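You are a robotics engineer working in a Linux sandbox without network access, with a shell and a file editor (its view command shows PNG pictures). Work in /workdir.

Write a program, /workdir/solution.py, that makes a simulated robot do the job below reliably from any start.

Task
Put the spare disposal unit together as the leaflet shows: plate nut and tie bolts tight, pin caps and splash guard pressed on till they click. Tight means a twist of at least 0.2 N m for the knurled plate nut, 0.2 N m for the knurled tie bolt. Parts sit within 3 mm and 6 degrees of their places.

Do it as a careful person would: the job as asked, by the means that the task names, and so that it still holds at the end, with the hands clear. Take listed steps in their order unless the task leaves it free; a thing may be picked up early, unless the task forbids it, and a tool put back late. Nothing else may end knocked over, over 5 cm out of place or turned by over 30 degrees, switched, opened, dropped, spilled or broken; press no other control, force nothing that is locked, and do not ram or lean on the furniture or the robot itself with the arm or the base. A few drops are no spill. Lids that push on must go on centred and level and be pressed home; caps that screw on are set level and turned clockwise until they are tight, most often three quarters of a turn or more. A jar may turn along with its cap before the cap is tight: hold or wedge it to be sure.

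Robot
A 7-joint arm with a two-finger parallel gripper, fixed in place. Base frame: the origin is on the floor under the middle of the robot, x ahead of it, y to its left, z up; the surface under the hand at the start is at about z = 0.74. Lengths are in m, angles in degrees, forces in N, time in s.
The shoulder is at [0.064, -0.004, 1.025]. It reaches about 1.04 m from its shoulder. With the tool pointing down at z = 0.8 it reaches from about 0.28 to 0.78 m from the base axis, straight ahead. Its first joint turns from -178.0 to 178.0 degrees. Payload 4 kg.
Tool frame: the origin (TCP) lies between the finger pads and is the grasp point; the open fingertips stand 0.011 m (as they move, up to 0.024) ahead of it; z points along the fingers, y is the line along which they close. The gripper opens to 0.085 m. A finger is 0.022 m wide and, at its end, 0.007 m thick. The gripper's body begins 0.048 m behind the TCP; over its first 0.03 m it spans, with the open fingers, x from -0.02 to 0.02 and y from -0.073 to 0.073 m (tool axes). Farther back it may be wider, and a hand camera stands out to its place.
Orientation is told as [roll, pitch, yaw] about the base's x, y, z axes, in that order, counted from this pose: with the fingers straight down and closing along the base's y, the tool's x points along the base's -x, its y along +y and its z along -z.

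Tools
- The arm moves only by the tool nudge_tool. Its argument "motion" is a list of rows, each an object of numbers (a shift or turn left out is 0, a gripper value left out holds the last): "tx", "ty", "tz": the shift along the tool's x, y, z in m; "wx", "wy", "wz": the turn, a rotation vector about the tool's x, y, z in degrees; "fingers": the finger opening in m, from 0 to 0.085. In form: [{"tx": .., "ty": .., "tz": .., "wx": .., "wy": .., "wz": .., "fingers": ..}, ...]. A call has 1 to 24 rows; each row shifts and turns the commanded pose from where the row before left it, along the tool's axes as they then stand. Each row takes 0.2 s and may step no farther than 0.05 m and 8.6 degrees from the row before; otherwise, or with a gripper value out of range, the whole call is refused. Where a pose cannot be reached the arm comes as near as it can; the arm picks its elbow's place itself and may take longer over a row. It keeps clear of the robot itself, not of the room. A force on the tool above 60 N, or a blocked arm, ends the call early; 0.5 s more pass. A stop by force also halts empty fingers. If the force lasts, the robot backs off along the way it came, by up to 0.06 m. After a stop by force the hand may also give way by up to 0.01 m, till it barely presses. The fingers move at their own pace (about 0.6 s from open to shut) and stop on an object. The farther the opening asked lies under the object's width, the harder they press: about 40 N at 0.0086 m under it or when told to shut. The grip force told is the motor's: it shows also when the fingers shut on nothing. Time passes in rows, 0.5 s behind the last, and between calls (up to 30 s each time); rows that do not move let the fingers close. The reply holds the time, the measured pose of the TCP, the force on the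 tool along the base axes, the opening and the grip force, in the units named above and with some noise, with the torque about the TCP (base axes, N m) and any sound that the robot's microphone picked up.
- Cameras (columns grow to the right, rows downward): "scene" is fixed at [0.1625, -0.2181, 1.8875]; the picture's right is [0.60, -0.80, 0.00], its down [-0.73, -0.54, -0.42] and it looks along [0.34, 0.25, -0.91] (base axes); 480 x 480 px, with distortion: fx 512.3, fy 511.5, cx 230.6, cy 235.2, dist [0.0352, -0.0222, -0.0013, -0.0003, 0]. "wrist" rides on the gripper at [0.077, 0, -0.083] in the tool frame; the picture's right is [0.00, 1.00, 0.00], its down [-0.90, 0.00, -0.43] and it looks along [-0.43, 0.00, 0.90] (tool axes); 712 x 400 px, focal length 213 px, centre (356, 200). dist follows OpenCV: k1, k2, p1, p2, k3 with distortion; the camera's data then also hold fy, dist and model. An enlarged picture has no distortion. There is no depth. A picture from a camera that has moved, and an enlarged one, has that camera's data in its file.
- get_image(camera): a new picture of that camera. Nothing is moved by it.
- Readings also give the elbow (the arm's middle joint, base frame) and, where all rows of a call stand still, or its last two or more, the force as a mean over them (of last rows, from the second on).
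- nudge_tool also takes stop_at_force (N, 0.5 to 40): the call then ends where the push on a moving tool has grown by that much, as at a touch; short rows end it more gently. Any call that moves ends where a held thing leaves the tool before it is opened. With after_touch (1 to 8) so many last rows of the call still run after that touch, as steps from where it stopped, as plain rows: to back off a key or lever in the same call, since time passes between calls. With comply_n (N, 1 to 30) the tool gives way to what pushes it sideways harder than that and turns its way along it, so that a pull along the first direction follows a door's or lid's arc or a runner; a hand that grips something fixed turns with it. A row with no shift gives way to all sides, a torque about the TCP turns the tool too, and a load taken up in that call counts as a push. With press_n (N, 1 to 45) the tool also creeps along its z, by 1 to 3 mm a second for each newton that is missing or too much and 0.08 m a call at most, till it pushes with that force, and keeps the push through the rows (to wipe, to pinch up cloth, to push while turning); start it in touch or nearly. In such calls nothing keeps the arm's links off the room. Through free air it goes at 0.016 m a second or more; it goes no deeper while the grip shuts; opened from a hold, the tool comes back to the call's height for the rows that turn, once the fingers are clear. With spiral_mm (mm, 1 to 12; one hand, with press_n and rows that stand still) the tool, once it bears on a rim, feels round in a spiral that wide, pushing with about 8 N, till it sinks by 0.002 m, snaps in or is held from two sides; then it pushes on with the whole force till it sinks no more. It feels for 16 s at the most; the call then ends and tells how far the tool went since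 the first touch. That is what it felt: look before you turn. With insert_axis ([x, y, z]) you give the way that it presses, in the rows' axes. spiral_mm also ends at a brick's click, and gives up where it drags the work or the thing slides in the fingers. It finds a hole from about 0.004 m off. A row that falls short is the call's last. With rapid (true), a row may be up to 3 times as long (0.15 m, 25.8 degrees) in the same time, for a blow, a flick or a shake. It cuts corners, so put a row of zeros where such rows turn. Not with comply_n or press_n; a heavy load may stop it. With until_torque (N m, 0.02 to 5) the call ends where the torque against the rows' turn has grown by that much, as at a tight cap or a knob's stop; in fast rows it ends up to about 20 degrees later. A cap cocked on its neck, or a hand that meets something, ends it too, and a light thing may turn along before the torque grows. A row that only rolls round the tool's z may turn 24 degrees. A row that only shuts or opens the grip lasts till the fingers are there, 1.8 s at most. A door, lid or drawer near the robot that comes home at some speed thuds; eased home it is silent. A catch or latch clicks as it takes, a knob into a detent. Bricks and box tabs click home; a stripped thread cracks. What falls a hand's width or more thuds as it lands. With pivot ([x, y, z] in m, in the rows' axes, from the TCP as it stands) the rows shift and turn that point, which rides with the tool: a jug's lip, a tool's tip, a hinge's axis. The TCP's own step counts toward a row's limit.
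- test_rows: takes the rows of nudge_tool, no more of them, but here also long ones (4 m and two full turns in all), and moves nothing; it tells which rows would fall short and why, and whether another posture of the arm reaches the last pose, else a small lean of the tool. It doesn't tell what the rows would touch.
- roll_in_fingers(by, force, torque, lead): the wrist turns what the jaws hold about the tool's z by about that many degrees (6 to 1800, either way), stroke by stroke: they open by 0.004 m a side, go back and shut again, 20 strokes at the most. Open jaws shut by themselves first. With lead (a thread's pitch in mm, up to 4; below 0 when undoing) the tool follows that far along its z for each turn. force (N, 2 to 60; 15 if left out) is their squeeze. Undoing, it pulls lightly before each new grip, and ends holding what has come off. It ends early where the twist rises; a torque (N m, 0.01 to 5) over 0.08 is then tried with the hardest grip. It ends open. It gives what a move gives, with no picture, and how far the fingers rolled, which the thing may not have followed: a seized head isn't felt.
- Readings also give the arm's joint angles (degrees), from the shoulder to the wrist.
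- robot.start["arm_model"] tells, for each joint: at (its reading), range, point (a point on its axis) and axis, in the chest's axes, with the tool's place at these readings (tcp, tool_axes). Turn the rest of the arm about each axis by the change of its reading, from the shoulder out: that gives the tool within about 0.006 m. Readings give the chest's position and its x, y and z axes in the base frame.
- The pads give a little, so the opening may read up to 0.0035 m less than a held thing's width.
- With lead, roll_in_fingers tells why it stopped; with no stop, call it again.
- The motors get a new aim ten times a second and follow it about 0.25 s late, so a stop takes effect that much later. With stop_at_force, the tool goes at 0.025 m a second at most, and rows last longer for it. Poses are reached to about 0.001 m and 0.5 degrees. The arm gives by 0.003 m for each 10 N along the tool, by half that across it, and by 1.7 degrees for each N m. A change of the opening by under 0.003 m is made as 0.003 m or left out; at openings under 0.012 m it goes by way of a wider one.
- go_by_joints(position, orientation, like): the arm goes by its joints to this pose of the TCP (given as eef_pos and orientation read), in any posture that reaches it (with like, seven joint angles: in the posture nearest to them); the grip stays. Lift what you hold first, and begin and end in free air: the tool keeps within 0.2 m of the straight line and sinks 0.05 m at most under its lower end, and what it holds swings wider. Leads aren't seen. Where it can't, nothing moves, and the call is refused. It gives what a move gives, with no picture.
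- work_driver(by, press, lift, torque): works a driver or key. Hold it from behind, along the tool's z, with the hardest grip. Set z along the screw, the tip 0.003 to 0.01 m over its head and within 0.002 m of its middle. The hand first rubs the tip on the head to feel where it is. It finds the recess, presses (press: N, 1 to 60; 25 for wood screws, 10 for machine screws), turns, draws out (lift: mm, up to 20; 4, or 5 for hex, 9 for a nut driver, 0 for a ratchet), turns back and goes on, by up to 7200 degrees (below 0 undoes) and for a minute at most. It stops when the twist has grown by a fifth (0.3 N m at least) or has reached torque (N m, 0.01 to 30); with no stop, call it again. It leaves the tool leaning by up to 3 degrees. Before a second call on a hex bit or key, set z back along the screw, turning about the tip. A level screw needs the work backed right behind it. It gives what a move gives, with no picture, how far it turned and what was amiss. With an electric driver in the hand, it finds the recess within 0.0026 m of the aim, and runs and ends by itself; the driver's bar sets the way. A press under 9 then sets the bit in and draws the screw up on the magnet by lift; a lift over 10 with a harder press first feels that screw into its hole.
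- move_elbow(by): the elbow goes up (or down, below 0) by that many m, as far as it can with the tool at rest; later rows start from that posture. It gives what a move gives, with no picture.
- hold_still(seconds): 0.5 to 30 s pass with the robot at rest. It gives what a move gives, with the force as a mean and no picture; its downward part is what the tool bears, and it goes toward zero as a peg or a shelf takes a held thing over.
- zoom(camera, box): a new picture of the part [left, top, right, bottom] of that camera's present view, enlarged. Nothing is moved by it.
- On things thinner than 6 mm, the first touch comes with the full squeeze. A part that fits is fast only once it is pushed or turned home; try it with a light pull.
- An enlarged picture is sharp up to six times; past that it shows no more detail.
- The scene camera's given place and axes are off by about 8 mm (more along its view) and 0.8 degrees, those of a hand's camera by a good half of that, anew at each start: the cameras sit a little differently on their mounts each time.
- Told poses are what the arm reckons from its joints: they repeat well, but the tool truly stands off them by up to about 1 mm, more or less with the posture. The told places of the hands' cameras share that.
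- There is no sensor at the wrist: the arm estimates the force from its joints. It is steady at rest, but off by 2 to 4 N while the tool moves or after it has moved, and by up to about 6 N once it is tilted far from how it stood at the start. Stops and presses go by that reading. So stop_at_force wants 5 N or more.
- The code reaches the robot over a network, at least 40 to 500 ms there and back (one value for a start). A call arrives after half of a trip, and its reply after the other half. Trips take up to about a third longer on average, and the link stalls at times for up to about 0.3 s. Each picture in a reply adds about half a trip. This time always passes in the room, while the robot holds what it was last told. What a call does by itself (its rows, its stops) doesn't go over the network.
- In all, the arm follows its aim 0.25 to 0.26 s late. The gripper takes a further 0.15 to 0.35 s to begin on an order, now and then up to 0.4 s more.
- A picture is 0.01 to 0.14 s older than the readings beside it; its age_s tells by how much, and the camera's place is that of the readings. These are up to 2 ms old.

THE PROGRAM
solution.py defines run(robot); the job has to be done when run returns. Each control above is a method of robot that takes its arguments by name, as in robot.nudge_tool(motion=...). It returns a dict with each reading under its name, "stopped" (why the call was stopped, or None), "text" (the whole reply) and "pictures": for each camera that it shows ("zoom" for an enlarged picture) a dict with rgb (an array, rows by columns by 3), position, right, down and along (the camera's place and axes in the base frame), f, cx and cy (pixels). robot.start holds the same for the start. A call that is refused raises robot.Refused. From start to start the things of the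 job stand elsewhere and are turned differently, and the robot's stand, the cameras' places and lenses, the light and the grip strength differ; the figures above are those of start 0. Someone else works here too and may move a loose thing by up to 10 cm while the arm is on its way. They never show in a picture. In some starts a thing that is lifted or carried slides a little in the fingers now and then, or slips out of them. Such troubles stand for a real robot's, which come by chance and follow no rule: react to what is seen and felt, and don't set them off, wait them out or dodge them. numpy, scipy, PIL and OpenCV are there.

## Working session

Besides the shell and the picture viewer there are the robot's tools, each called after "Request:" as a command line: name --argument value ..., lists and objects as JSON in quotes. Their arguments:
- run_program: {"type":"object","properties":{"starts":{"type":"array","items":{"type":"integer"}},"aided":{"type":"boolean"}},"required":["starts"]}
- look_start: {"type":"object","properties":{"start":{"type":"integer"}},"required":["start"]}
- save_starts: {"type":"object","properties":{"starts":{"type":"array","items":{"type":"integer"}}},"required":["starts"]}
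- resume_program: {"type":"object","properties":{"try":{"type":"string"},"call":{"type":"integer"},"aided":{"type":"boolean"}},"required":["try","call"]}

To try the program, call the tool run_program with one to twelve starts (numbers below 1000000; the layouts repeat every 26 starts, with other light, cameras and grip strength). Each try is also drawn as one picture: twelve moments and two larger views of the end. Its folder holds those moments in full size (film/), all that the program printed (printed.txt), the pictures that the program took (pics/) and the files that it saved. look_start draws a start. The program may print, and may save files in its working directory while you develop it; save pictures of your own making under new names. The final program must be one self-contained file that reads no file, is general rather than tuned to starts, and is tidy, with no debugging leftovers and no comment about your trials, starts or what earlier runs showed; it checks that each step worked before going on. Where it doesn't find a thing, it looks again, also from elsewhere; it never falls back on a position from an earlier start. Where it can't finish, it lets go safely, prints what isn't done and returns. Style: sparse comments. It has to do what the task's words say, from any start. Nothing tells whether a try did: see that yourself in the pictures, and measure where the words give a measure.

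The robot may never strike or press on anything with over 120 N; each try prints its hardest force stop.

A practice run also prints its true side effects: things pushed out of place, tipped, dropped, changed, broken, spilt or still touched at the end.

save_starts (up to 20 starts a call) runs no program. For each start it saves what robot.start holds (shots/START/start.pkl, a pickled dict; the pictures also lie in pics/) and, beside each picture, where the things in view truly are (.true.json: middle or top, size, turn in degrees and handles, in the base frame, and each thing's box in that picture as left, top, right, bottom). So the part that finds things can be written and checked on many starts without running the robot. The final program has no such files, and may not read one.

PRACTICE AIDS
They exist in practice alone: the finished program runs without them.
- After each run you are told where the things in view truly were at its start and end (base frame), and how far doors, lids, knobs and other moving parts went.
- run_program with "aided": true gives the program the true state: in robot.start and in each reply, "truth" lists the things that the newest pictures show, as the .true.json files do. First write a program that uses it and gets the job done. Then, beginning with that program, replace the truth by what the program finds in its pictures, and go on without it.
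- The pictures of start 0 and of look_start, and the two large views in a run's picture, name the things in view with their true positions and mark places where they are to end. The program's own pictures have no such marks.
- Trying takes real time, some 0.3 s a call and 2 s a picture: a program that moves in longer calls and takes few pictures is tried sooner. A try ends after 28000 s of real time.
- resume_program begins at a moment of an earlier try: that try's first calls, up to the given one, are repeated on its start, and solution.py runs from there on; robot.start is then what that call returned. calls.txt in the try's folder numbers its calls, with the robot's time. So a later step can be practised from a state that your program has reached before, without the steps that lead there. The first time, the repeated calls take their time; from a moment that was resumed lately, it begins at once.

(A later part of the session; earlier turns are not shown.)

```bash
cd /workdir && cat src/c_fit.py src/d_find.py
```

```text
# ---------------------------------------------------------------- fitting shapes to pictures

def camera_pose(picture):
    R = np.column_stack([picture["right"], picture["down"], picture["along"]])
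    return pose(1000 * np.asarray(picture["position"]), Rotation.from_matrix(R).as_matrix())


def sample(image, uv):
    uv = np.asarray(uv, np.float32)
    return cv2.remap(image, uv[..., 0], uv[..., 1], cv2.INTER_LINEAR, borderMode=cv2.BORDER_REPLICATE)


def edge_field(tone):
    """Doubled edge direction at each pixel, of unit length where the edge is crisp."""
    gx, gy = (cv2.Sobel(tone, cv2.CV_32F, *order, scale=1 / 8) for order in ((1, 0), (0, 1)))
    xx, yy, xy = (gx * gx).sum(2), (gy * gy).sum(2), (gx * gy).sum(2)
    return np.dstack([xx - yy, 2 * xy]) / (xx + yy + 0.2 ** 2)[..., None]


def doubled(normals):
    return np.c_[normals[:, 0] ** 2 - normals[:, 1] ** 2, 2 * normals[:, 0] * normals[:, 1]]


class View:
    """A picture, its camera, and the things that are known to stand in its way."""

    def __init__(self, picture, correction=np.eye(4), tool=None, screens=()):
        self.rgb = np.asarray(picture["rgb"], np.uint8)
        self.f, self.centre = picture["f"], np.array([picture["cx"], picture["cy"]]) - 0.5
        self.told = camera_pose(picture)
        self.camera = self.told @ correction
        self.tool, self.screens = tool, list(screens)
        self.tone = cv2.GaussianBlur(np.sqrt(self.rgb.astype(np.float32) + 8), (0, 0), 0.8)
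        self.field = edge_field(self.tone)

    def project(self, points):
        q = apply(inv(self.camera), points)
        return self.f * q[..., :2] / np.maximum(q[..., 2:], 1.0) + self.centre

    def covers(self, uv, margin=3):
        return ((uv > margin) & (uv < np.array(self.rgb.shape[1::-1]) - 1 - margin)).all(-1)

    def on_level(self, uv, z):
        """Where the rays of these pixels meet the level z."""
        uv = np.asarray(uv, float)
        rays = np.concatenate([(uv - self.centre) / self.f, np.ones_like(uv[..., :1])], -1) @ self.camera[:3, :3].T
        return self.camera[:3, 3] + rays * (z - self.camera[2, 3]) / rays[..., 2:]

    def screened(self, points):
        eye, hidden = self.camera[:3, 3], np.zeros(len(points), bool)
        rays = unit(points - eye)
        for shape, T, grow in self.screens:
            middle, radius = apply(T, shape.ball[0]) - eye, shape.ball[1] + 2
            near = ~hidden & (middle @ middle - (rays @ middle) ** 2 < radius ** 2)
            if near.any():
                hidden[near] = shape.hides(apply(inv(T), points[near]), apply(inv(T), eye), grow)
        return hidden

    def outline(self, shape, T):
        """The visible edge points of a shape: places, pixels and normals in the picture."""
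        eye = apply(inv(T), self.camera[:3, 3])
        local, tangents = shape.edges(eye)
        points = apply(T, local)
        uv = self.project(points)
        keep = self.covers(uv) & ~shape.hides(local, eye, -0.15) & ~self.screened(points)
        along = unit(self.project(points + 0.1 * tangents @ T[:3, :3].T) - uv)
        return points[keep], uv[keep], (along[:, ::-1] * [1, -1])[keep]

    def contrast(self, uv, normals, reach):
        """Edge strength at each pixel step from -reach to reach along the normals."""
        lines = uv[:, None] + normals[:, None] * np.arange(-reach - 0.5, reach + 1)[:, None]
        aside = (normals[:, ::-1] * [1, -1])[:, None]
        profile = sum(sample(self.tone, lines + s * aside) for s in (-1.5, 0, 1.5)) / 3
        return np.linalg.norm(np.diff(profile, axis=1), axis=2)

    def match(self, uv, normals, reach):
        """Offset and firmness of the likeliest edge near each predicted pixel."""
        g = self.contrast(uv, normals, reach + 4)
        a, b, c = g[:, 3:-5], g[:, 4:-4], g[:, 5:-3]
        crisp = (b - 0.8 * np.minimum(g[:, :-8], g[:, 8:])).clip(0) * ((b >= a) & (b > c))
        firm = crisp ** 2 / (crisp ** 2 + 0.16 ** 2)
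        steps = np.arange(-reach, reach + 1)
        rows = np.arange(len(uv))
        best = (firm * crisp ** 0.25 * np.exp(-1.5 * (steps / reach) ** 2)).argmax(1)
        a, b, c = a[rows, best], b[rows, best], c[rows, best]
        return steps[best] + np.clip(0.5 * (c - a) / (2 * b - a - c + 1e-6), -0.5, 0.5), firm[rows, best]

    def slopes(self, points, normals):
        """Pixels along the normal for each mm that a point moves."""
        q = apply(inv(self.camera), points)
        return self.f / q[:, 2:] * np.c_[normals, -(normals * q[:, :2]).sum(1) / q[:, 2]] @ self.camera[:3, :3].T


def nudged(T, step, pivot):
    """T shifted by step[:3] and turned by step[3:] about the pivot."""
    R = rot(step[3:])
    return pose(pivot + step[:3] - R @ pivot, R) @ T


def edge_equations(view, shape, T, reach):
    """Edge points, their slopes, how far off they are seen, and their weights."""
    points, uv, normals = view.outline(shape, T)
    if len(points) < 8:
        return points[:0], points[:0], np.zeros(0), np.zeros(0)
    offsets, firm = view.match(uv, normals, reach)
    weights = firm / (1 + (3 * offsets / reach) ** 2) ** 2 * min(1.0, 100 / len(points))
    return points, view.slopes(points, normals), offsets, weights


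def agreement(view, shape, T, within=1.5):
    """The share of a shape's visible edges that show in the picture."""
    _, uv, normals = view.outline(shape, T)
    if len(uv) < 12:
        return 0.0
    offsets, firm = view.match(uv, normals, math.ceil(within))
    return float(np.mean(firm * (np.abs(offsets) < within)))


def shown(view, shape, T):
    """As agreement, with a third of a mm allowed in near views."""
    return agreement(view, shape, T, max(1.5, 0.35 * view.f / np.linalg.norm(T[:3, 3] - view.camera[:3, 3])))


def scan(view, shape, poses, span, step, plane=np.eye(3)[:2]):
    """The best of these poses, each tried at shifts of up to span in that plane."""
    steps = np.arange(-round(span / step), round(span / step) + 1) * step
    shifts = np.array(list(itertools.product(steps, steps))) @ plane
    best, field = (-1.0, poses[0]), None
    for T in poses:
        points, uv, normals = view.outline(shape, T)
        if len(points) < 16:
            continue
        some = slice(None, None, len(uv) // 250 + 1)
        q = apply(inv(view.camera), points[some]) + (shifts @ view.camera[:3, :3])[:, None]
        if field is None:
            field = cv2.GaussianBlur(view.field, (0, 0), max(0.6 * step * view.f / q[..., 2].mean(), 0.5))
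        moved = view.f * q[..., :2] / q[..., 2:] + view.centre
        scores = (sample(field, moved) * doubled(normals[some])).sum((1, 2)) / (moved.shape[1] + 20)
        if scores.max() > best[0]:
            best = scores.max(), shifted(T, shifts[scores.argmax()])
    return best[1]


def fit(views, shape, T, sigma, reaches=(6, 4, 3, 2, 2), axes=np.eye(3), pivot=None):
    """Pulls a pose onto the edges; sigma tells how freely it shifts and turns along the axes."""
    pivot = T[:3, 3] if pivot is None else pivot
    stiffness = np.diag(1 / np.square(np.maximum(sigma, 1e-4)))
    total = np.zeros(6)
    for reach in reaches:
        H, g = stiffness.copy(), -stiffness @ total
        for view in views:
            points, slopes, offsets, weights = edge_equations(view, shape, T, reach)
            J = np.c_[slopes @ axes, np.radians(np.cross(points - pivot, slopes)) @ axes]
            H += J.T @ (J * weights[:, None])
            g += J.T @ (weights * offsets)
        step = np.linalg.solve(H, g)
        total += step
        T = nudged(T, np.r_[axes @ step[:3], axes @ step[3:]], pivot)
        pivot = pivot + axes @ step[:3]
    return T


def solve_mount(views, sightings):
    """The hand camera's true offset and the motor's pose, from where each view saw it."""
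    correction, T = np.eye(4), sightings[0]
    marks = np.array([polar(60, a, 105) for a in EARS])
    seen = [apply(inv(v.camera) @ S, marks) for v, S in zip(views, sightings)]
    T = pose([*T[:2, 3], TABLE], rotz(bearing(T[:, 0])))
    stiffness = np.diag(1 / np.square([6, 6, 6, 0.6, 0.6, 0.6, 50, 50, 0.4, 1e-3, 1e-3, 20]))
    for reach in (0, 0, 0, 7, 5, 3, 2, 2, 2):
        H = stiffness.copy()
        g = -stiffness @ np.r_[correction[:3, 3], rotvec(correction[:3, :3]), 0, 0, T[2, 3] - TABLE, 0, 0, 0]
        for view, local in zip(views, seen):
            view.camera = view.told @ correction
            if reach:
                points, slopes, offsets, weights = edge_equations(view, SHAPES["motor"], T, reach)
            else:
                points, slopes = np.repeat(apply(T, marks), 3, axis=0), np.tile(np.eye(3), (3, 1))
                offsets, weights = (apply(view.camera, local) - apply(T, marks)).ravel(), np.ones(9)
            R, eye = view.camera[:3, :3], view.camera[:3, 3]
            J = np.c_[-slopes @ R, -np.radians(np.cross(points - eye, slopes)) @ R,
                      slopes, np.radians(np.cross(points - T[:3, 3], slopes))]
            Hv, gv = J.T @ (J * weights[:, None]), J.T @ (weights * offsets)
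            # Each view may be off by itself, as the arm's reckoning is.
            own = Hv[:, :6] @ np.linalg.inv(Hv[:6, :6] + np.diag(1 / np.square([0.25] * 3 + [0.05] * 3)))
            H += Hv - own @ Hv[:6]
            g += gv - own @ gv[:6]
        step = np.linalg.solve(H, g)
        correction = correction @ pose(step[:3], rot(step[3:6]))
        T = nudged(T, step[6:], T[:3, 3])
    return correction, T


# ---------------------------------------------------------------- finding things on the table

# Hue, saturation and value ranges.
COLOURS = {
    "red": ((-18, 14), (0.5, 1), (0.18, 1)),
    "orange": ((15, 36), (0.68, 1), (0.25, 1)),
    "brass": ((36, 62), (0.49, 1), (0.2, 1)),
    "green": ((105, 175), (0.35, 1), (0.1, 1)),
    "black": ((-90, 270), (0, 1), (0, 0.25)),
    "wood": ((20, 52), (0.25, 0.9), (0.15, 1)),
    "steel": ((-90, 270), (0, 0.5), (0.08, 1)),
}
# Colour, height of the face seen from above, period of the turn, and least share of edges seen.
LOOKS = {
    "motor": ("steel", 105, 120, 0.4), "hopper": ("black", 54, 120, 0.3), "block": ("wood", 40, 180, 0.4),
    "guard": ("black", 16, 45, 0.4), "gasket": ("green", 5, 0, 0.45), "ring": ("steel", 35, 15, 0.45),
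    "mount": ("steel", 9, 0, 0.4), "plate": ("steel", 4, 180, 0.5), "bolt": ("brass", 12, 360, 0.56),
    "nut": ("brass", 14, 0, 0.35), "seal": ("orange", 7, 0, 0.5), "cap": ("red", 8, 0, 0.45),
    "lug": ("steel", 10, 180, 0.5),
}
BOLT_HEAD = np.array([0.0, 0.0, 81.0])
RACK = 12.0
TILTS = defaultdict(lambda: (0,), bolt=(82.6,))


def coloured(rgb, colour):
    hsv = cv2.cvtColor(rgb.astype(np.float32) / 255, cv2.COLOR_RGB2HSV)
    hsv[..., 0] = wrap(hsv[..., 0] - 90) + 90
    low, high = np.array(COLOURS[colour]).T
    return ((hsv >= low) & (hsv <= high)).all(-1)


def body_pixels(view, shape, T):
    """Pixels spread over what is seen of a shape."""
    _, uv, _ = view.outline(shape, T)
    if len(uv) < 12:
        return uv[:0]
    grid = np.array(list(itertools.product(*np.linspace(uv.min(0), uv.max(0), 28).T)))
    eye = apply(inv(T), view.camera[:3, 3])
    rays = unit(np.c_[(grid - view.centre) / view.f, np.ones(len(grid))] @ (inv(T) @ view.camera)[:3, :3].T)
    depth = np.linalg.norm(eye - shape.points.mean(0))
    return grid[shape.hides(eye + 3 * depth * rays, eye, -0.5) & ~view.screened(apply(T, eye + depth * rays))]


def colour_share(view, kind, T):
    uv = body_pixels(view, HEAD if kind == "bolt" else SHAPES[kind], T)
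    return coloured(sample(view.rgb, uv[None]), LOOKS[kind][0]).mean() if len(uv) > 10 else 0.0


def share_in_view(view, shape, T):
    points = apply(T, shape.points[::3])
    return np.mean(view.covers(view.project(points)) & ~view.screened(points))


def colour_seeds(view, kind):
    colour, height = LOOKS[kind][:2]
    mask = cv2.morphologyEx(coloured(view.rgb, colour).astype(np.uint8), cv2.MORPH_CLOSE, np.ones((3, 3)))
    size = view.f / (view.camera[2, 3] - TABLE) * (5 if kind == "cap" else 9)
    mask = mask.astype(np.float32)
    lumps = cv2.GaussianBlur(mask, (0, 0), 0.8 * size) - cv2.GaussianBlur(mask, (0, 0), 2 * size)
    rows, columns = np.nonzero((lumps == ndimage.maximum_filter(lumps, int(2 * size) + 1)) & (lumps > 0.15))
    order = np.argsort(-lumps[rows, columns])[:8]
    return [(view.on_level([columns[i], rows[i]], TABLE + height)[:2], 0.0) for i in order]


def face_seeds(view, kind, level):
    """Places and turns at which the edges of the kind's upper face show at that level."""
    shape, height, period = SHAPES[kind], *LOOKS[kind][1:3]
    cell = 0.9 if kind == "lug" else 1.5
    w, h = view.rgb.shape[1::-1]
    corners = view.on_level([[0, 0], [w, 0], [0, h], [w, h]], level + height)[:, :2]
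    corners = corners.clip(view.camera[:2, 3] - 480, view.camera[:2, 3] + 480)
    x, y = np.meshgrid(*(np.arange(a, b, cell) for a, b in zip(corners.min(0), corners.max(0) + 200 * cell / 100)))
    uv = view.project(np.dstack([x, y, 0 * x + level + height]))
    finer = cell * view.f / (view.camera[2, 3] - level - height)
    field = edge_field(sample(cv2.GaussianBlur(view.tone, (0, 0), 0.4 * finer), uv)) * view.covers(uv)[..., None]
    field = cv2.GaussianBlur(field, (0, 0), 0.7)
    face = (np.abs(shape.points[:, 2] - height) < 0.7) & (np.abs(shape.tangents[:, 2]) < 0.5)
    half = int(np.linalg.norm(shape.points[face, :2], axis=1).max() / cell) + 2
    best, turns = np.full(x.shape, -1.0, np.float32), np.zeros(x.shape)
    for turn in {"lug": range(0, period, 12), "block": range(0, period, 4)}.get(kind, [0]):
        R = rotz(turn)
        spots = np.round(shape.points[face] @ R.T / cell).astype(int) + half
        kernel = np.zeros((2 * half + 1, 2 * half + 1, 2), np.float32)
        np.add.at(kernel, (spots[:, 1], spots[:, 0]), -doubled(shape.tangents[face] @ R.T) / face.sum())
        score = sum(cv2.filter2D(field[..., i], -1, kernel[..., i], borderType=cv2.BORDER_CONSTANT) for i in (0, 1))
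        turns[score > best] = turn
        best = np.maximum(best, score)
    rows, columns = np.nonzero((best == ndimage.maximum_filter(best, 7)) & (best > 0.15))
    order = np.argsort(-best[rows, columns])[:8 if kind == "lug" else 4]
    return [(np.array([x[i, j], y[i, j]]), turns[i, j]) for i, j in zip(rows[order], columns[order])]


def rest(kind, place, turn, tilt, level=TABLE):
    """The pose of a thing that lies on that level, turned and tilted so."""
    shape, R = SHAPES[kind], rotz(turn) @ rot([0, tilt, 0])
    middle = R @ (BOLT_HEAD if kind == "bolt" else shape.ball[0] * UP)
    return pose([*(place - middle[:2]), level - ((shape.points @ R[2]).min() if tilt else 0)], R)


def resting_poses(kind, place, turn, level):
    turns = turn + np.arange(-6, 7, 2) if kind in ("lug", "block") else np.arange(0, max(LOOKS[kind][2], 1), 3)
    return [rest(kind, place, a, TILTS[kind][0], level) for a in turns]


def settle(view, kind, T, loose=1.0):
    """Fits a thing that rests on something level."""
    if kind == "bolt":
        return fit([view], SHAPES[kind], T, [4, 4, 0.5 * loose, 3, 3, 5], pivot=apply(T, BOLT_HEAD))
    return fit([view], SHAPES[kind], T, [4, 4, 0.5 * loose, 0, 0, 5 if LOOKS[kind][2] else 0])


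def likeness(view, kind, T):
    """How well the picture bears out such a thing at T; at least 1 if it is there."""
    if colour_share(view, kind, T) < 0.4:
        return 0.0
    return shown(view, SHAPES[kind], T) / LOOKS[kind][3]


def detect(view, kind):
    """Things of this kind in the picture, as (likeness, pose), best first."""
    found = []
    for level in (TABLE, TABLE + RACK) if kind == "gasket" else (TABLE,):
        by_colour = kind in ("bolt", "nut", "seal", "cap")
        for place, turn in colour_seeds(view, kind) if by_colour else face_seeds(view, kind, level):
            poses = resting_poses(kind, place, turn, level)
            if kind != "bolt" and colour_share(view, kind, poses[0]) < 0.25:
                continue
            T = settle(view, kind, scan(view, SHAPES[kind], poses, 6, 1.2), 6.0)
            seen = share_in_view(view, SHAPES[kind], T)
            if seen > 0.55:
                score = likeness(view, kind, T) * (0.55 + 0.45 * seen) - 0.02 * abs(T[2, 3] - poses[0][2, 3])
                ray = apply(T, SHAPES[kind].ball[0]) - view.camera[:3, 3]
                found.append((score, T if kind == "bolt" else shifted(T, ray * (poses[0][2, 3] - T[2, 3]) / ray[2])))
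    return sorted(found, key=lambda f: -f[0])


def find_leaflet(near, scene, work):
    """The leaflet's pose; it stands behind these points of the work and faces the robot."""
    shape = SHAPES["leaflet"]
    best = pose([*work.mean(0)[:2], TABLE], rotz(bearing(work.mean(0)) - 90))
    for views, span, step, turns in (([*near, scene], 400, 12, range(-75, 76, 3)), (near, 60, 4, range(-5, 6))):
        shifts = np.array(list(itertools.product(*[np.arange(-span, span + 1, step)] * 2, [0])))
        fields = [cv2.GaussianBlur(v.field, (0, 0), 0.4 * step * v.f / (v.camera[2, 3] - TABLE)) for v in views]
        tried = [(-math.inf, best)]
        for T in (best @ pose(R=rotz(turn)) for turn in turns):
            free = shifts[shifts @ T[:3, 1] > apply(inv(T), work)[:, 1].max()]
            if not len(free):
                continue
            points, scores = apply(T, shape.points[::3]), np.zeros(len(free))
            for view, field in zip(views, fields):
                along = unit(view.project(points + shape.tangents[::3] @ T[:3, :3].T) - view.project(points))
                uv = view.project(points + free[:, None])
                scores -= ((sample(field, uv) * doubled(along)).sum(2) * view.covers(uv)).sum(1)
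            tried.append((scores.max(), shifted(T, free[scores.argmax()])))
        best = max(tried, key=lambda t: t[0])[1]
    return best
```

```bash
cd /workdir && cat src/e_arm.py src/f_bench.py
```

```text
# ---------------------------------------------------------------- the arm

class Trouble(Exception):
    """A step did not work out."""


def between(A, B, share):
    turn = rotvec(A[:3, :3].T @ B[:3, :3])
    return pose(A[:3, 3] + share * (B[:3, 3] - A[:3, 3]), A[:3, :3] @ rot(share * turn))


def gap(A, B):
    return np.linalg.norm(B[:3, 3] - A[:3, 3]), np.linalg.norm(rotvec(A[:3, :3].T @ B[:3, :3]))


class Arm:
    def __init__(self, robot):
        self.robot, self.reply = robot, robot.start
        self.aim, self.clicks = self.tool, 0
        model = robot.start["arm_model"]
        points = 1000 * (np.array(model["point"] + [model["tcp"]]) + robot.start["chest position"])
        self.shoulder = np.r_[points[0, :2], points[1, 2]]
        self.upper, self.fore, self.hand = (np.linalg.norm(points[i + 2] - points[i]) for i in (1, 3, 5))

    @property
    def tool(self):
        R = Rotation.from_euler("xyz", self.reply["orientation"], degrees=True).as_matrix()
        return pose(1000 * np.array(self.reply["eef_pos"]), R @ DOWN)

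    @property
    def opening(self):
        return 1000 * self.reply["grip_width"]

    def joints(self, T):
        """Joint angles with the elbow up, or None out of reach."""
        wrist = T[:3, 3] - self.hand * T[:3, 2] - self.shoulder
        cosine = (wrist @ wrist - self.upper ** 2 - self.fore ** 2) / (2 * self.upper * self.fore)
        if abs(cosine) > 1:
            return None
        bend = math.acos(cosine)
        lift = math.atan2(math.hypot(*wrist[:2]), wrist[2]) - math.atan2(self.fore * math.sin(bend),
                                                                         self.upper + self.fore * cosine)
        R = (rotz(bearing(wrist)) @ rot([0, math.degrees(lift + bend), 0])).T @ T[:3, :3]
        return np.array([bearing(wrist), math.degrees(lift), 0, math.degrees(bend), -bearing(R[:, 2]), tilt_of(R),
                         wrap(180 - bearing([-R[2, 0], R[2, 1]]))])

    def forward(self, q):
        upper = rotz(q[0]) @ rot([0, q[1], 0])
        fore = upper @ rotz(-q[2]) @ rot([0, q[3], 0])
        R = fore @ rotz(-q[4]) @ rot([0, q[5], 0]) @ rotz(180 - q[6])
        return pose(self.shoulder + self.upper * upper[:, 2] + self.fore * fore[:, 2] + self.hand * R[:, 2], R)

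    def room(self, T):
        """Degrees left before the elbow or the wrist nears its end or a stretched posture."""
        q = self.joints(T)
        if q is None:
            return -99.0
        return min(0.6 * (q[3] - 7), 141 - q[3], 125 - abs(q[4]), q[5] - 12, 113 - q[5])

    def call(self, name, **arguments):
        try:
            self.reply = getattr(self.robot, name)(**arguments)
        except self.robot.Refused as refusal:
            raise Trouble("a move was refused (%s)" % refusal)
        self.clicks += any(sound in str(self.reply.get("heard")) for sound in ("snap", "click"))
        return self.reply

    def rows(self, poses, fingers=None):
        rows, last = [], self.aim
        for T in poses:
            step = inv(last) @ T
            values = np.r_[step[:3, 3] / 1000, rotvec(step[:3, :3])].tolist()
            rows.append(dict(zip(("tx", "ty", "tz", "wx", "wy", "wz"), values)))
            if fingers is not None:
                rows[-1]["fingers"] = float(np.clip(fingers, 0, 85)) / 1000
            last = T
        return rows

    def line(self, goal, stride=45.0, start=None):
        start = self.aim if start is None else start
        length, angle = gap(start, goal)
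        n = int(max(length / stride, angle / 8)) + 1
        return [between(start, goal, (i + 1) / n) for i in range(n)]

    def swing(self, start, goal):
        """The poses that go() passes on its way from start, which is near the present pose."""
        a, b = np.array(self.reply["joint angles"]), self.joints(goal)
        if self.joints(self.aim) is not None:
            a += wrap(self.joints(start) - self.joints(self.aim))
        error = start[:3, 3] - self.forward(a)[:3, 3]
        shares = np.linspace(0, 1, int(np.abs(b - a) @ [0.8, 0.8, 0.5, 0.6, 0.3, 0.4, 0.1]) + 2)
        return [shifted(self.forward(a + s * (b - a)), (1 - s) * error) for s in shares]

    def go(self, goal):
        angles = Rotation.from_matrix(goal[:3, :3] @ DOWN).as_euler("xyz", degrees=True)
        self.call("go_by_joints", position=(goal[:3, 3] / 1000).tolist(), orientation=angles.tolist(),
                  like=self.joints(goal).tolist())
        self.arrive(goal)

    def arrive(self, goal):
        length, angle = gap(goal, self.tool)
        self.aim = self.tool if length > 1.6 or angle > 0.8 else goal
        if self.reply["stopped"] or length > 20 or angle > 6:
            raise Trouble("a move fell short (%s)" % (self.reply["stopped"] or "out of reach"))

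    def move(self, goal, stride=30.0, fingers=None):
        """Moves straight through free air."""
        poses = self.line(goal, stride) + [goal]
        for batch in itertools.batched(poses, 24):
            self.call("nudge_tool", motion=self.rows(batch, fingers))
            self.arrive(batch[-1])

    def feel(self, poses, force):
        """Moves till it meets that force; tells whether it did."""
        for batch in itertools.batched(poses, 24):
            if self.call("nudge_tool", motion=self.rows(batch), stop_at_force=force)["stopped"]:
                way = [between(a, b, s) for a, b in zip([self.aim, *batch], batch) for s in np.linspace(0, 1, 20)]
                self.aim = min(way, key=lambda T: gap(T, self.tool)[0])
                return True
            self.aim = batch[-1]
        return False

    def lower(self, goal, stride):
        """Feels its way to the goal and tells how far above it the tool ends."""
        # The force reading jumps at times without a touch, so a stop is put to the test.
        for force in (8, 12, 16):
            if not self.feel(self.line(goal, stride), force) or gap(self.tool, goal)[0] < 1.2:
                break
        return self.tool[2, 3] - goal[2, 3]

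    def grip(self, opening):
        self.call("nudge_tool", motion=self.rows([self.aim], opening))


class HandCamera:
    def __init__(self, arm):
        self.arm = arm
        self.lens = arm.robot.start["pictures"]["wrist"]
        self.correction = np.eye(4)
        self.offsets = []

    def look(self, points=None, box=None, most=6.0):
        """An enlarged picture that holds these points, or that box."""
        tool, size = self.arm.tool, np.array(self.lens["rgb"].shape[1::-1], float)
        if box is None:
            q = apply(inv(tool @ MOUNT @ self.correction), points)
            uv = self.lens["f"] * q[:, :2] / np.maximum(q[:, 2:], 10) + [self.lens["cx"], self.lens["cy"]]
            low, high = uv.min(0).clip(0, size), uv.max(0).clip(0, size)
            half = size / 2 * np.clip(((high - low) / size).max(), 1 / most, 0.85)
            middle = np.clip((low + high) / 2, half, size - half)
            box = np.r_[middle - half, middle + half].tolist()
        picture = dict(self.arm.robot.zoom(camera="wrist", box=box)["pictures"]["zoom"])
        # The camera's place and the tool's are told from origins that lie slightly apart.
        self.offsets.append((tool @ MOUNT)[:3, 3] / 1000 - picture["position"])
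        picture["position"] = picture["position"] + np.median(self.offsets, axis=0)
        tool = camera_pose(picture) @ inv(MOUNT)
        return View(picture, self.correction, tool, [(finger_shape(self.arm.opening), tool, 0.6)])


# ---------------------------------------------------------------- what stands where

COUNTS = {"bolt": 3, "cap": 2, "lug": 2}
WIDE = [170, 38, 542, 247]
CUBE = np.array(list(itertools.product((-1, 1), repeat=3)))


class Thing:
    def __init__(self, kind, T):
        self.kind, self.shape, self.T = kind, SHAPES[kind], T
        self.on_unit = kind == "motor"

    @property
    def middle(self):
        return apply(self.T, self.shape.ball[0])

    @property
    def points(self):
        return apply(self.T, self.shape.points[::3])

    def clearance(self, balls):
        near = np.linalg.norm(balls[:, :3] - self.middle, axis=1) < balls[:, 3] + self.shape.ball[1] + 40
        if not near.any():
            return 40.0
        return (self.shape.distance(apply(inv(self.T), balls[near, :3])) - balls[near, 3]).min()

    def overlaps(self, other):
        core = self.middle + 0.85 * (self.points - self.middle)
        return max(np.mean(other.shape.distance(apply(inv(other.T), p)) < 1) for p in (core, self.points)) > 0.25


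class Bench:
    """The things on the table, how to see them and how to move among them."""

    def __init__(self, robot):
        self.arm = Arm(robot)
        self.camera = HandCamera(self.arm)
        self.scene = View(robot.start["pictures"]["scene"])
        self.things, self.misses, self.lost = [], [], {}
        self.table, self.area = None, None
        self.held, self.grasp, self.width = None, None, None

    def all(self, kind):
        return [t for t in self.things if t.kind == kind]

    def the(self, kind):
        return self.all(kind)[0]

    def missing(self):
        return [kind for kind in LOOKS if len(self.all(kind)) < COUNTS.get(kind, 1)]

    def forget(self, thing):
        self.things.remove(thing)
        self.lost[thing.kind], self.held = thing.middle, None

    def lose(self, thing, why):
        self.forget(thing)
        raise Trouble(why)

    def loose(self, kind, near):
        """The nearest such part that is not yet on the unit."""
        if all(t.on_unit for t in self.all(kind)):
            self.search(kind, self.lost.get(kind))
        return min((t for t in self.all(kind) if not t.on_unit), key=lambda t: apart(t.T, near))

    def free_spots(self, thing):
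        """The two roomiest places for a part in the part of the table that is easily reached."""
        radius = 70 if thing.kind == "bolt" else thing.shape.ball[1]
        x, y, w, h = cv2.boundingRect(self.table)
        others, spots = [t for t in self.things if t is not thing], []
        for spot in itertools.product(range(x, x + w, 15), range(y, y + h, 15)):
            if 350 < math.dist(spot, self.arm.shoulder[:2]) < 620:
                ball = np.array([[*spot, TABLE + 10, radius]])
                room = min(cv2.pointPolygonTest(self.table, spot, True) - radius, *(t.clearance(ball) for t in others))
                spots.append((min(room, 35) - 0.03 * math.dist(spot, thing.middle[:2]), spot))
        best = max(spots)[1]
        return [np.array(best), np.array(max(s for s in spots if math.dist(s[1], best) > 25)[1])]

    # ---- moving

    def clearance(self, tools, opening, but=None):
        """The least gap that the hand, and what it holds, leaves at any of these poses."""
        balls = hand_balls(opening)
        if self.held and self.held is not but:
            load = apply(self.grasp, self.held.shape.points[::4])
            balls = np.vstack([balls, np.c_[load, np.zeros(len(load))]])
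        balls = np.vstack([np.c_[apply(T, balls[:, :3]), balls[:, 3]] for T in tools])
        gaps = [t.clearance(balls) for t in self.things if t not in (self.held, but)]
        gaps.append((balls[:, 2] - balls[:, 3] - TABLE)[balls[:, 3] > 5].min())
        return min(gaps)

    def within_reach(self, T, pivot=None):
        """That pose, leant about the pivot or the TCP till the arm reaches it."""
        axis = polar(1, bearing(apply(T, -self.arm.hand * UP) - self.arm.shoulder) + 90)
        poses = (nudged(T, np.r_[0, 0, 0, angle * axis], T[:3, 3] if pivot is None else pivot)
                 for angle in sorted(range(-50, 51), key=abs))
        return next((leant for leant in poses if self.arm.room(leant) >= 0), T)

    def lift(self, by):
        self.arm.move(self.within_reach(raised(self.arm.aim, by)), 15)

    def travel(self, goal, fingers=None):
        """Goes to a pose in free air, over whatever is in the way."""
        arm = self.arm
        opening = arm.opening if fingers is None else fingers
        least = min(0, self.clearance([arm.aim, goal], opening)) - 2
        levels = np.arange(max(TABLE + 125, min(arm.aim[2, 3], goal[2, 3])), TABLE + 500, 20)
        for wanted, level in itertools.product((22, 6), levels):
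            a, b = (self.within_reach(raised(T, max(0, level - T[2, 3]))) for T in (arm.aim, goal))
            if (min(arm.room(a), arm.room(b)) >= 0 and self.clearance(arm.swing(a, b), opening) >= wanted
                    and self.clearance(arm.line(a, 10) + arm.line(goal, 10, b), opening) >= least):
                break
        else:
            raise Trouble("there is no free way for the arm")
        if gap(arm.aim, a)[0] > 1 or fingers is not None and abs(fingers - arm.opening) > 2:
            arm.move(a, fingers=fingers)
        arm.go(b)
        arm.move(goal)

    # ---- looking

    def screen(self, view, but=None):
        view.screens[1:] = [(t.shape, t.T, 0.4) for t in self.things if t is not but and t.kind != "rack"]
        return view

    def look_at(self, thing, margin=6.0):
        if self.held:
            self.held.T = self.arm.tool @ self.grasp
        points = (thing.points[::2, None] + margin * CUBE).reshape(-1, 3)
        view = self.camera.look(points, most=2.8 if thing.kind == "nut" else 6.0)
        if self.held:
            self.held.T = view.tool @ self.grasp
        return self.screen(view, thing)

    def look_down(self, place, height):
        """A wide view from above that place."""
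        side = math.copysign(90, self.arm.reply["joint angles"][6])
        R = rotz(bearing(place[:2] - self.arm.shoulder[:2]) - side) @ DOWN @ rot([0, 10, 0])
        spot = np.array([*place[:2], TABLE])
        self.travel(self.within_reach(pose(spot + height * UP - R @ MOUNT[:3, 3], R), spot), 85)
        return self.camera.look(box=WIDE)

    def confirm(self, thing):
        """Looks closely where a loose thing is."""
        view = self.look_at(thing, 10)
        T = settle(view, thing.kind, scan(view, thing.shape, [thing.T], 6, 0.6))
        if shown(view, thing.shape, T) < 0.33 or colour_share(view, thing.kind, T) < 0.3:
            self.misses.append(thing)
            self.lose(thing, "it is not where it was")
        thing.T = T

    def take_stock(self, views, kinds=LOOKS):
        """Adds the missing things that these views show."""
        for kind in (k for k in self.missing() if k in kinds):
            found = [f for view in views for f in detect(self.screen(view), kind) if f[0] >= 1]
            for _, T in sorted(found, key=lambda f: -f[0]):
                thing = Thing(kind, T)
                if sum(t.kind == kind and apart(t.T, T) < 8 for t in self.misses) > 1:
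                    continue
                if kind in self.missing() and not any(thing.overlaps(t) for t in self.things if t.kind != "rack"):
                    self.things.append(thing)
                    if kind == "gasket" and T[2, 3] > TABLE + RACK / 2:
                        self.things = [t for t in self.things if t.kind != "rack"]
                        self.things.append(Thing("rack", pose([*T[:2, 3], TABLE])))

    def sweep(self, outward=0.0):
        """Wide views along an arc over the table."""
        middle = self.scene.on_level(self.scene.centre, TABLE) - self.arm.shoulder
        radius = np.clip(np.linalg.norm(middle[:2]), 420, 600) + outward
        way = math.copysign(1, bearing(middle) - bearing(self.arm.aim[:3, 3] - self.arm.shoulder))
        return [self.look_down(self.arm.shoulder + polar(radius, bearing(middle) + way * turn), 430)
                for turn in range(-60, 61, 20)]

    def search(self, kind, near):
        """Looks for a missing thing from above a place, from round it, and then all over the table."""
        count, motor = len(self.all(kind)), self.the("motor").middle
        places = [] if near is None else [near] + [near + polar(110, a) for a in (0, 120, 240)]
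        for place in places + [motor + polar(170, a) for a in range(0, 360, 72)]:
            self.take_stock([self.look_down(place, 330)], [kind])
            if len(self.all(kind)) > count:
                return
        for outward in (-90, 60):
            self.take_stock(self.sweep(outward), [kind])
            if len(self.all(kind)) > count:
                return
        raise Trouble("it was not found")

    def calibrate(self, views):
        """Finds how the hand camera really sits, from views of the motor from all sides."""
        motor = self.the("motor")
        views = [v for v in views if share_in_view(self.screen(v, motor), motor.shape, motor.T) > 0.8]
        facing = bearing(motor.T[:3, 3] - self.arm.shoulder)
        side = math.copysign(1, self.arm.reply["joint angles"][6])
        for turn, lean, height in ((140, 0, 175), (50, 10, 190), (-50, 0, 175), (-140, -10, 200)):
            R = rotz(facing - side * turn) @ DOWN @ rot([0, lean, 0])
            self.travel(self.within_reach(pose(motor.T[:3, 3] + polar(-15, facing, height), R)))
            views.append(self.look_at(motor, 10))
        for span in (24, 3):
            sightings = []
            for view in views:
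                poses = [shifted(motor.T, z * view.camera[:3, 2]) for z in range(-span, span + 1, 3)]
                T = scan(view, motor.shape, poses, span, 1.2, view.camera[:3, :2].T)
                sightings.append(fit([view], motor.shape, T, [5, 5, 5, 0.7, 0.7, 1.5], (8, 6, 5, 4, 3, 2, 2),
                                     pivot=apply(T, 105 * UP)))
            scores = np.array([agreement(v, motor.shape, T) for v, T in zip(views, sightings)])
            good = np.flatnonzero(scores > 0.75 * scores.max())
            self.camera.correction, motor.T = solve_mount([views[i] for i in good], [sightings[i] for i in good])
            for view in views:
                view.camera = view.told @ self.camera.correction
        motor.T = max((motor.T @ pose(R=rotz(turn)) for turn in (0, 120, 240)),
                      key=lambda T: sum(agreement(v, OUTLET, T @ OUTLET_PLACE, 2.5) for v in views))

    def survey(self):
        views = []
        for outward in (0, -110, 80):
            views += self.sweep(outward)
            self.take_stock(views, ["motor"])
            if self.all("motor"):
                break
        else:
            raise Trouble("the motor was not found")
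        self.calibrate(views)
        for view in views:
            view.camera = view.told @ self.camera.correction
        self.take_stock(views, ["gasket"])
        work = np.vstack([t.points for t in self.things if t.kind != "rack"])
        self.things.append(Thing("leaflet", find_leaflet(views, self.scene, work)))
        self.take_stock(views)
        for outward in (-130, 60):
            if self.missing():
                self.take_stock(self.sweep(outward))
        feet = np.vstack([t.points[t.points[:, 2] < TABLE + 30, :2] for t in self.things])
        self.table = cv2.convexHull(feet.astype(np.float32))
        self.area = cv2.convexHull(np.vstack([feet, self.arm.shoulder[:2]]).astype(np.float32))
```

```bash
cd /workdir && cat src/g_hand.py src/h_job.py
```

```text
# ---------------------------------------------------------------- handling the parts

# A grip: distance from the part's axis, width, the heights between which it holds, and from which sides.
Grip = namedtuple("Grip", "radius width low top sides", defaults=[range(0, 360, 15)])
# push: distance from the axis and opening at which the fingertips press on the part's top.
# seat: its height on its base; entry and release: how far above that it engages and is let go.
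Part = namedtuple("Part", "name grips push base seat entry release")
PARTS = {
    "seal": Part("shaft seal", [Grip(0, 30, 1.5, 8)], (0, 14), "motor", 85.5, 36.5, 0),
    "plate": Part("turning plate", [Grip(0, 28, 5.5, 15, np.arange(7.5, 360, 15))], (0, 14), "motor", 93.3, 28.7, 0),
    "nut": Part("plate nut", [Grip(0, 26, 8, 20)], None, "motor", 108.8, 13.3, 9),
    "lug": Part("swivel lug", [Grip(0, 26.8, 2, 10, (90, 270)), Grip(0, 12.9, 2, 10, (0, 180))],
                (0, 14), "plate", 4, 18, 0),
    "cap": Part("pin cap", [Grip(0, 14, 3, 11)], (0, 0), "plate", 14.3, 8, 1.5),
    "ring": Part("slotted ring", [Grip(48.9, 5.3, 20, 35)], (49.5, 0), "motor", 85.3, 19.7, 0),
    "gasket": Part("gasket", [Grip(56.4, 11.2, 1.8, 5.5)], (48.9, 12), "motor", 105, 15.5, 14.0),
    "hopper": Part("hopper", [Grip(39.8, 6.4, 64, 86)], (0, 74), "motor", 110.9, 13.1, 0),
    "bolt": Part("tie bolt", [Grip(0, 25, 75, 88), Grip(0, 6, 45, 63), Grip(0, 6, 20, 40)],
                 None, "hopper", -14.5, 68.5, 6),
    "mount": Part("mounting ring", [Grip(48.9, 13.4, 4, 9)], (39.8, 13), "hopper", 54, 32, 28.6),
    "guard": Part("splash guard", [Grip(33.2, 30.6, 6, 16)], (0, 74), "hopper", 75, 11, 7),
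}
PITCH = {"nut": 1.5, "bolt": 1.0}
CLICKING = ("cap", "guard")
LEANS = (0, -8, 8, -15, 15, -22, 22, -30, 30, -38, 38)
ASIDE = ((0, 0), (0, 0), (1, 0), (-1, 0), (0, 1), (0, -1), (2, 0), (-2, 0))
Plan = namedtuple("Plan", "grasp width seat")
Site = namedtuple("Site", "base place entry release")


def takes(thing, grip, leans):
    """Tool poses that take a resting part in that grip, leaning by these angles from its axis."""
    T, tip, lying = thing.T, finger_tip(grip.width), tilt_of(thing.T) > 45
    for side, flip, lean in itertools.product(grip.sides, (0, 180) if grip.radius else (0,), leans):
        R = T[:3, :3] @ rotz(side - 90 + flip) @ DOWN @ rot([0, lean, 0])
        middle = apply(T, polar(grip.radius, side, (grip.low + grip.top) / 2))
        if lying:
            floor = max(thing.points[:, 2].min() + 2 + (grip.width / 2 + 12.5) * abs(R[2, 1]), middle[2] - 10)
        else:
            floor = apply(T, polar(grip.radius, side, grip.low))[2]
        if R[2, 2] < -0.45 and (middle[2] > floor + 2 if lying else abs(R[2, 1]) < 0.16):
            along = np.clip(-12 * R[2, 0], -3, 3)
            depth = (middle[2] - floor - (11 - abs(along)) * abs(R[2, 0])) / -R[2, 2]
            yield pose(middle - R @ [along, 0, tip - depth], R)


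def period_of(kind):
    return 0 if kind == "bolt" else LOOKS[kind][2]


def seat_of(site, base=None):
    base = site.base.T if base is None else base
    return pose(base[:3, 3], rotz(bearing(base[:, 0]))) @ pose(site.place)


def ends(site, kind):
    """The poses in which a part may be let go at a site."""
    return [seat_of(site) @ pose(site.release * UP, rotz(turn)) for turn in range(0, 360, period_of(kind) or 15)]


def aligned(seat, thing):
    """The seat, turned as near to a part's pose as that part's symmetry allows."""
    turn, period = rotvec(seat[:3, :3].T @ thing.T[:3, :3])[2], period_of(thing.kind)
    return seat @ pose(R=rotz(period * round(turn / period) if period else turn))


class Handler(Bench):
    """Picks parts up and puts them down."""

    def over_unit(self, seat):
        """How far above that seat a part clears the whole unit."""
        return max(t.points[:, 2].max() for t in self.things if t.on_unit) + 12 - seat[2, 3]

    def strain(self, T, rise):
        lean, wrist = 180 - tilt_of(T), apply(T, -self.arm.hand * UP)
        room = min(self.arm.room(T), self.arm.room(raised(T, rise)))
        if room < 0 or cv2.pointPolygonTest(self.area, wrist[:2].tolist(), True) < -140:
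            return math.inf
        room = min(room, 165 - 0.4 * lean - abs(self.arm.joints(T)[6]))
        return math.inf if room < 0 else 0.1 * max(0, 10 - room) + (lean / 20) ** 1.5

    def crowding(self, T, opening, but=None):
        room = self.clearance([raised(T, h) for h in (0, 3, 12, 24, 40, 60, 85, 115, 150)], opening, but)
        return math.inf if room < 0 else 0.4 * max(0, 3.5 - room) + 3 * max(0, 1 - room)

    def easiest(self, poses, rise, opening, but, extra=lambda T: 0.0):
        """The hand pose that is best reached from above."""
        roll = self.arm.reply["joint angles"][6]
        costs = [(self.strain(T, rise) + self.crowding(T, opening, but) + extra(T)
                  + abs(self.arm.joints(T)[6] - roll) / 400, T) for T in poses if self.strain(T, rise) < math.inf]
        cost, best = min(costs, key=lambda c: c[0], default=(math.inf, None))
        if cost == math.inf:
            raise Trouble("the hand has no room there")
        return best

    def plan(self, thing, seats, leans=None):
        """The easiest grasp that also lets the hand bring the part down to one of the seats."""
        arm, options, known = self.arm, [], {}

        def once(measure, T, *more):
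            key = (measure.__name__, *np.round(T[:3].ravel(), 2))
            if key not in known:
                known[key] = measure(T, *more)
            return known[key]

        rise = max(self.over_unit(seats[0]), 45)
        leans = leans or (range(-60, 11, 10) if thing.kind == "bolt" else LEANS)
        picks = [(rank, grip.width, pick) for rank, grip in enumerate(PARTS[thing.kind].grips)
                 for pick in takes(thing, grip, leans)]
        for rank, width, pick in picks:
            grasp, strain = inv(pick) @ thing.T, self.strain(pick, 45) + 2 * rank + 15 * abs(pick[2, 1])
            for seat in seats if strain < math.inf else ():
                place = seat @ inv(grasp)
                cost = strain + once(self.strain, place, rise)
                if cost < math.inf:
                    roll = [arm.reply["joint angles"][6], once(arm.joints, pick)[6], once(arm.joints, place)[6]]
                    options.append((cost + np.abs(np.diff(roll)).sum() / 400, pick, place, Plan(grasp, width, seat)))
        least, best = math.inf, None
        for cost, pick, place, plan in sorted(options, key=lambda o: o[0]):
            if cost >= least:
                break
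            cost += once(self.crowding, pick, plan.width + 10)
            if cost < least:
                cost += once(self.crowding, place, plan.width + 8, thing)
            if cost < least:
                least, best = cost, plan
        return best

    def pick(self, thing, plan):
        arm, (grasp, width, _) = self.arm, plan
        self.travel(raised(thing.T @ inv(grasp), 45), width + 10)
        self.confirm(thing)
        goal = thing.T @ inv(grasp)
        arm.move(raised(goal, 32))
        if arm.lower(goal, 5) > 2:
            self.lose(thing, "the fingers met something")
        arm.grip(width - 9)
        self.held, self.grasp, self.width = thing, inv(arm.tool) @ thing.T, width
        if not self.holds():
            self.lose(thing, "the fingers did not close on it")
        arm.move(raised(arm.aim, 45), 20)

    def holds(self):
        return max(1, self.width - 6) < self.arm.opening < self.width + 3 and self.arm.reply["gripper_force"] > 2

    def check_grasp(self):
        """Sees how the held part sits in the fingers."""
        thing = self.held
        if not self.holds():
            raise Trouble("it slipped out of the fingers")
        view = self.look_at(thing, 8)
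        axes, pivot = view.tool[:3, :3], apply(view.tool, 18 * UP)
        fits = []
        for span, swings in ((1.5, [0]), (6, range(-15, 16, 3))):
            poses = [nudged(thing.T @ pose(R=rotz(turn)), np.r_[0, 0, 0, swing * axes[:, 1]], pivot)
                     for swing in swings for turn in (range(-12, 13, 3) if thing.kind == "plate" else [0])]
            T = scan(view, thing.shape, poses, span, 0.5, axes[:, [0, 2 if span > 2 else 1]].T)
            T = fit([view], thing.shape, T, [0.7 * span, 0.5, 0.7 * span, 1, 2, 1], (8, 6, 4, 3, 2, 2), axes, pivot)
            fits.append((shown(view, thing.shape, T) - 0.015 * span, T))
        score, thing.T = max(fits, key=lambda f: f[0])
        if score < 0.25:
            raise Trouble("it does not sit well in the fingers")
        self.grasp = inv(view.tool) @ thing.T

    def release(self):
        thing, arm = self.held, self.arm
        thing.T, self.held = arm.tool @ self.grasp, None
        arm.grip(self.width + 8)
        self.lift(35)

    def set_down(self, rests):
        """Puts the held part on the table, in one of these poses."""
        thing, arm = self.held, self.arm
        goal = self.easiest([raised(T, 1) @ inv(self.grasp) for T in rests], 45, arm.opening + 8, thing)
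        self.travel(raised(goal, 45))
        arm.lower(goal, 4)
        self.release()
        thing.T = raised(goal @ self.grasp, -1)

    def rests(self, thing, tilt):
        return [rest(thing.kind, spot, turn, tilt) for spot in self.free_spots(thing) for turn in range(0, 360, 30)]

    def sight(self, site):
        """Where a seat is, as seen from the hand's present place."""
        base, view = site.base, self.look_at(site.base)
        T = scan(view, base.shape, [base.T], 1.0, 0.25, view.camera[:3, :2].T)
        return seat_of(site, fit([view], base.shape, T, [0.4, 0.4, 0.4, 0, 0, 0], (4, 3, 2, 2)))

    def insert(self, site, end):
        """Brings the held part down to where it is let go, and tells its seat."""
        thing, arm, depth = self.held, self.arm, site.entry - site.release
        self.travel(raised(end, max(depth + 12, self.over_unit(end))) @ inv(self.grasp))
        if thing.kind == "seal":
            # A hard grip squashes its bore.
            arm.grip(self.width - 4)
        self.check_grasp()
        for aside in ASIDE:
            goal = self.easiest([aligned(end, thing) @ inv(self.grasp)], depth, arm.opening, thing)
            arm.lower(raised(goal, depth + 6), 5)
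            self.check_grasp()
            end = raised(aligned(self.sight(site), thing), site.release)
            goal = shifted(end @ inv(self.grasp), rotz(bearing(arm.aim[:, 1]) + 90)[:, :2] @ aside)
            arm.move(raised(goal, depth + 3))
            short = arm.lower(goal, 2)
            print("DEPTH", thing.kind, (arm.tool[:3, 3] - goal[:3, 3]).round(2))
            if not self.holds():
                raise Trouble("it slipped out of the fingers")
            if short < 2:
                return raised(end, -site.release)
        raise Trouble("it does not go into its place")

    def inspect(self, thing, seat):
        """Looks how a part sits on the unit, and tells how far it stands above its seat."""
        view = self.look_at(thing, 10)
        heights = np.arange(0, min(PARTS[thing.kind].entry, 36) + 3, 1.5)
        poses = [raised(seat, h) for h in heights]
        if thing.kind in ("gasket", "mount", "ring", "guard"):
            poses += [raised(seat, h) @ pose(R=rot(polar(tilt, side)))
                      for h in heights[2::2] for tilt in (4, 8) if h > 0.7 * tilt for side in range(0, 360, 45)]
        T = scan(view, thing.shape, poses, 0.5, 0.5)
        thing.T = fit([view], thing.shape, T, [0.6, 0.6, 1.5, 1, 1, 2 if period_of(thing.kind) else 0])
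        if shown(view, thing.shape, thing.T) < 0.3:
            self.lose(thing, "it is not seen in its place")
        return thing.T[2, 3] - seat[2, 3]

    def stands(self, thing):
        """The holes of the block, in which a lying bolt can be stood up."""
        if thing.kind != "bolt" or tilt_of(thing.T) < 45:
            return []
        block = self.loose("block", thing.T)
        self.look_down(block.middle, 270)
        self.confirm(block)
        return [Site(block, (x, 0, 6), 34, 4) for x in (0, -60, 60)]

    def regrasp(self, thing, site):
        """Leaves a part where it can be taken in a better grasp."""
        stands = self.stands(thing)
        for stand in stands:
            if plan := self.plan(thing, ends(stand, thing.kind)):
                self.pick(thing, plan)
                seat = self.insert(stand, plan.seat)
                self.release()
                self.inspect(thing, seat)
                return
        rests = [T for T in self.rests(thing, TILTS[thing.kind][0])
                 if not stands or self.plan(Thing(thing.kind, T), ends(stands[0], thing.kind))]
        plan = rests and self.plan(thing, rests, range(-105, 106, 15))
        if not plan:
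            self.lose(thing, "it lies where the hand cannot take it")
        self.pick(thing, plan)
        self.set_down([plan.seat])

    def fetch(self, thing, site):
        """Takes a part so that it can go to that site, and tells in which pose it is to be let go."""
        for _ in range(4):
            if plan := self.plan(thing, ends(site, thing.kind)):
                self.pick(thing, plan)
                return plan.seat
            self.regrasp(thing, site)
        raise Trouble("no grasp brings it to its place")

    def recover(self):
        """Gets the hand free and empty after a mishap."""
        arm, thing = self.arm, self.held
        if thing and not self.holds():
            thing.T = arm.tool @ self.grasp
            self.forget(thing)
        if not self.held:
            arm.grip(arm.opening + 8)
        self.lift(40 * (arm.aim[2, 3] < TABLE + 300))
        if self.held:
            self.set_down(self.rests(thing, TILTS[thing.kind][0]))


# ---------------------------------------------------------------- the job

TWIST = 0.35


class Job(Handler):
    def site(self, kind, place):
        part = PARTS[kind]
        return Site(self.the(part.base), (*place[:2], part.seat), part.entry, part.release)

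    def press(self, thing, seat, force):
        """Pushes a part down with the fingertips, on its high side if it is a ring."""
        part, arm = PARTS[thing.kind], self.arm
        radius, opening = part.push
        top = part.grips[0].top + finger_tip(opening)
        rise = max(0, thing.T[2, 3] - seat[2, 3]) + 15
        poses = [seat @ pose(polar(radius, side, top), rotz(side + flip) @ DOWN)
                 for side in ((90,) if thing.kind == "lug" else range(0, 360, 15)) for flip in (-90, 90)]
        goal = self.easiest(poses, rise, opening, thing, lambda T: (T[:2, 3] - seat[:2, 3]) @ thing.T[:2, 2])
        self.travel(raised(goal, rise), opening)
        arm.feel(arm.line(raised(goal, -0.7 * force), 2), force)
        print("DEPTH press", thing.kind, (arm.tool[:3, 3] - goal[:3, 3]).round(2))
        arm.move(raised(goal, rise), 10)
        self.lift(20)

    def install(self, kind, place):
        part, arm = PARTS[kind], self.arm
        site = self.site(kind, place)
        thing, clicks = self.loose(kind, seat_of(site)), arm.clicks
        seat = self.insert(site, self.fetch(thing, site))
        if kind == "cap":
            start = arm.aim
            arm.feel(arm.line(raised(start, -22), 1.5), 28)
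            arm.move(raised(start, arm.tool[2, 3] - start[2, 3]), 6)
        self.release()
        thing.on_unit = True
        resting = part.release if kind in PITCH else 0
        for force in (32, 38, 40, None) if kind in CLICKING else (10, 15, None):
            height = self.inspect(thing, seat)
            if height < resting + 2.2 and (kind not in CLICKING or arm.clicks > clicks or force != 32):
                thing.T = raised(seat, resting) if kind in PITCH else thing.T
                return
            if force is None or part.push is None:
                break
            self.press(thing, seat, force)
        thing.on_unit = False
        raise Trouble("it does not sit in its place")

    def tighten(self, kind, place):
        arm, grip, seat = self.arm, PARTS[kind].grips[0], seat_of(self.site(kind, place))
        thing = min(self.all(kind), key=lambda t: apart(t.T, seat))
        goal = self.easiest(takes(thing, grip, [0]), 18, grip.width + 12, thing, lambda T: abs(arm.joints(T)[6]) / 100)
        self.travel(raised(goal, 18), grip.width + 10)
        arm.lower(goal, 5)
        for _ in range(5):
            stopped = arm.call("roll_in_fingers", by=1800, torque=TWIST, lead=PITCH[kind])["stopped"]
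            arm.aim = arm.tool
            if stopped:
                break
        arm.grip(grip.width + 12)
        self.lift(35)
        if self.inspect(thing, seat) > 2.2 or "twist" not in (stopped or ""):
            raise Trouble("it did not come tight")

    def carry_out(self, action, kind, place):
        for tries_left in reversed(range(6)):
            try:
                return action(self, kind, place)
            except Trouble:
                with contextlib.suppress(Trouble):
                    self.recover()
                if not tries_left:
                    raise

    def withdraw(self):
        with contextlib.suppress(Trouble):
            self.lift(max(0, TABLE + 330 - self.arm.aim[2, 3]))


AXIS = [np.zeros(3)]
PINS = [polar(PIN_RADIUS, side) for side in (0, 180)]
HOLES = [polar(EAR_RADIUS, ear) for ear in EARS]
LEAFLET = [
    (Job.install, "seal", AXIS), (Job.install, "plate", AXIS), (Job.install, "nut", AXIS), (Job.tighten, "nut", AXIS),
    (Job.install, "lug", PINS), (Job.install, "cap", PINS), (Job.install, "ring", AXIS),
    (Job.install, "gasket", AXIS), (Job.install, "hopper", AXIS), (Job.install, "bolt", HOLES),
    (Job.tighten, "bolt", HOLES + HOLES[:2]), (Job.install, "mount", AXIS), (Job.install, "guard", AXIS),
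]
STEPS = [(action, kind, place) for action, kind, places in LEAFLET for place in places]


def run(robot):
    job, left = Job(robot), list(STEPS)
    try:
        job.survey()
        while left:
            job.carry_out(*left[0])
            left.pop(0)
        print("The disposal unit is put together.")
    except Trouble as trouble:
        undone = dict.fromkeys("%s the %s" % (action.__name__, PARTS[kind].name) for action, kind, _ in left)
        print("Stopped, as %s. Not done: %s." % (trouble, ", ".join(undone)))
    job.withdraw()
```

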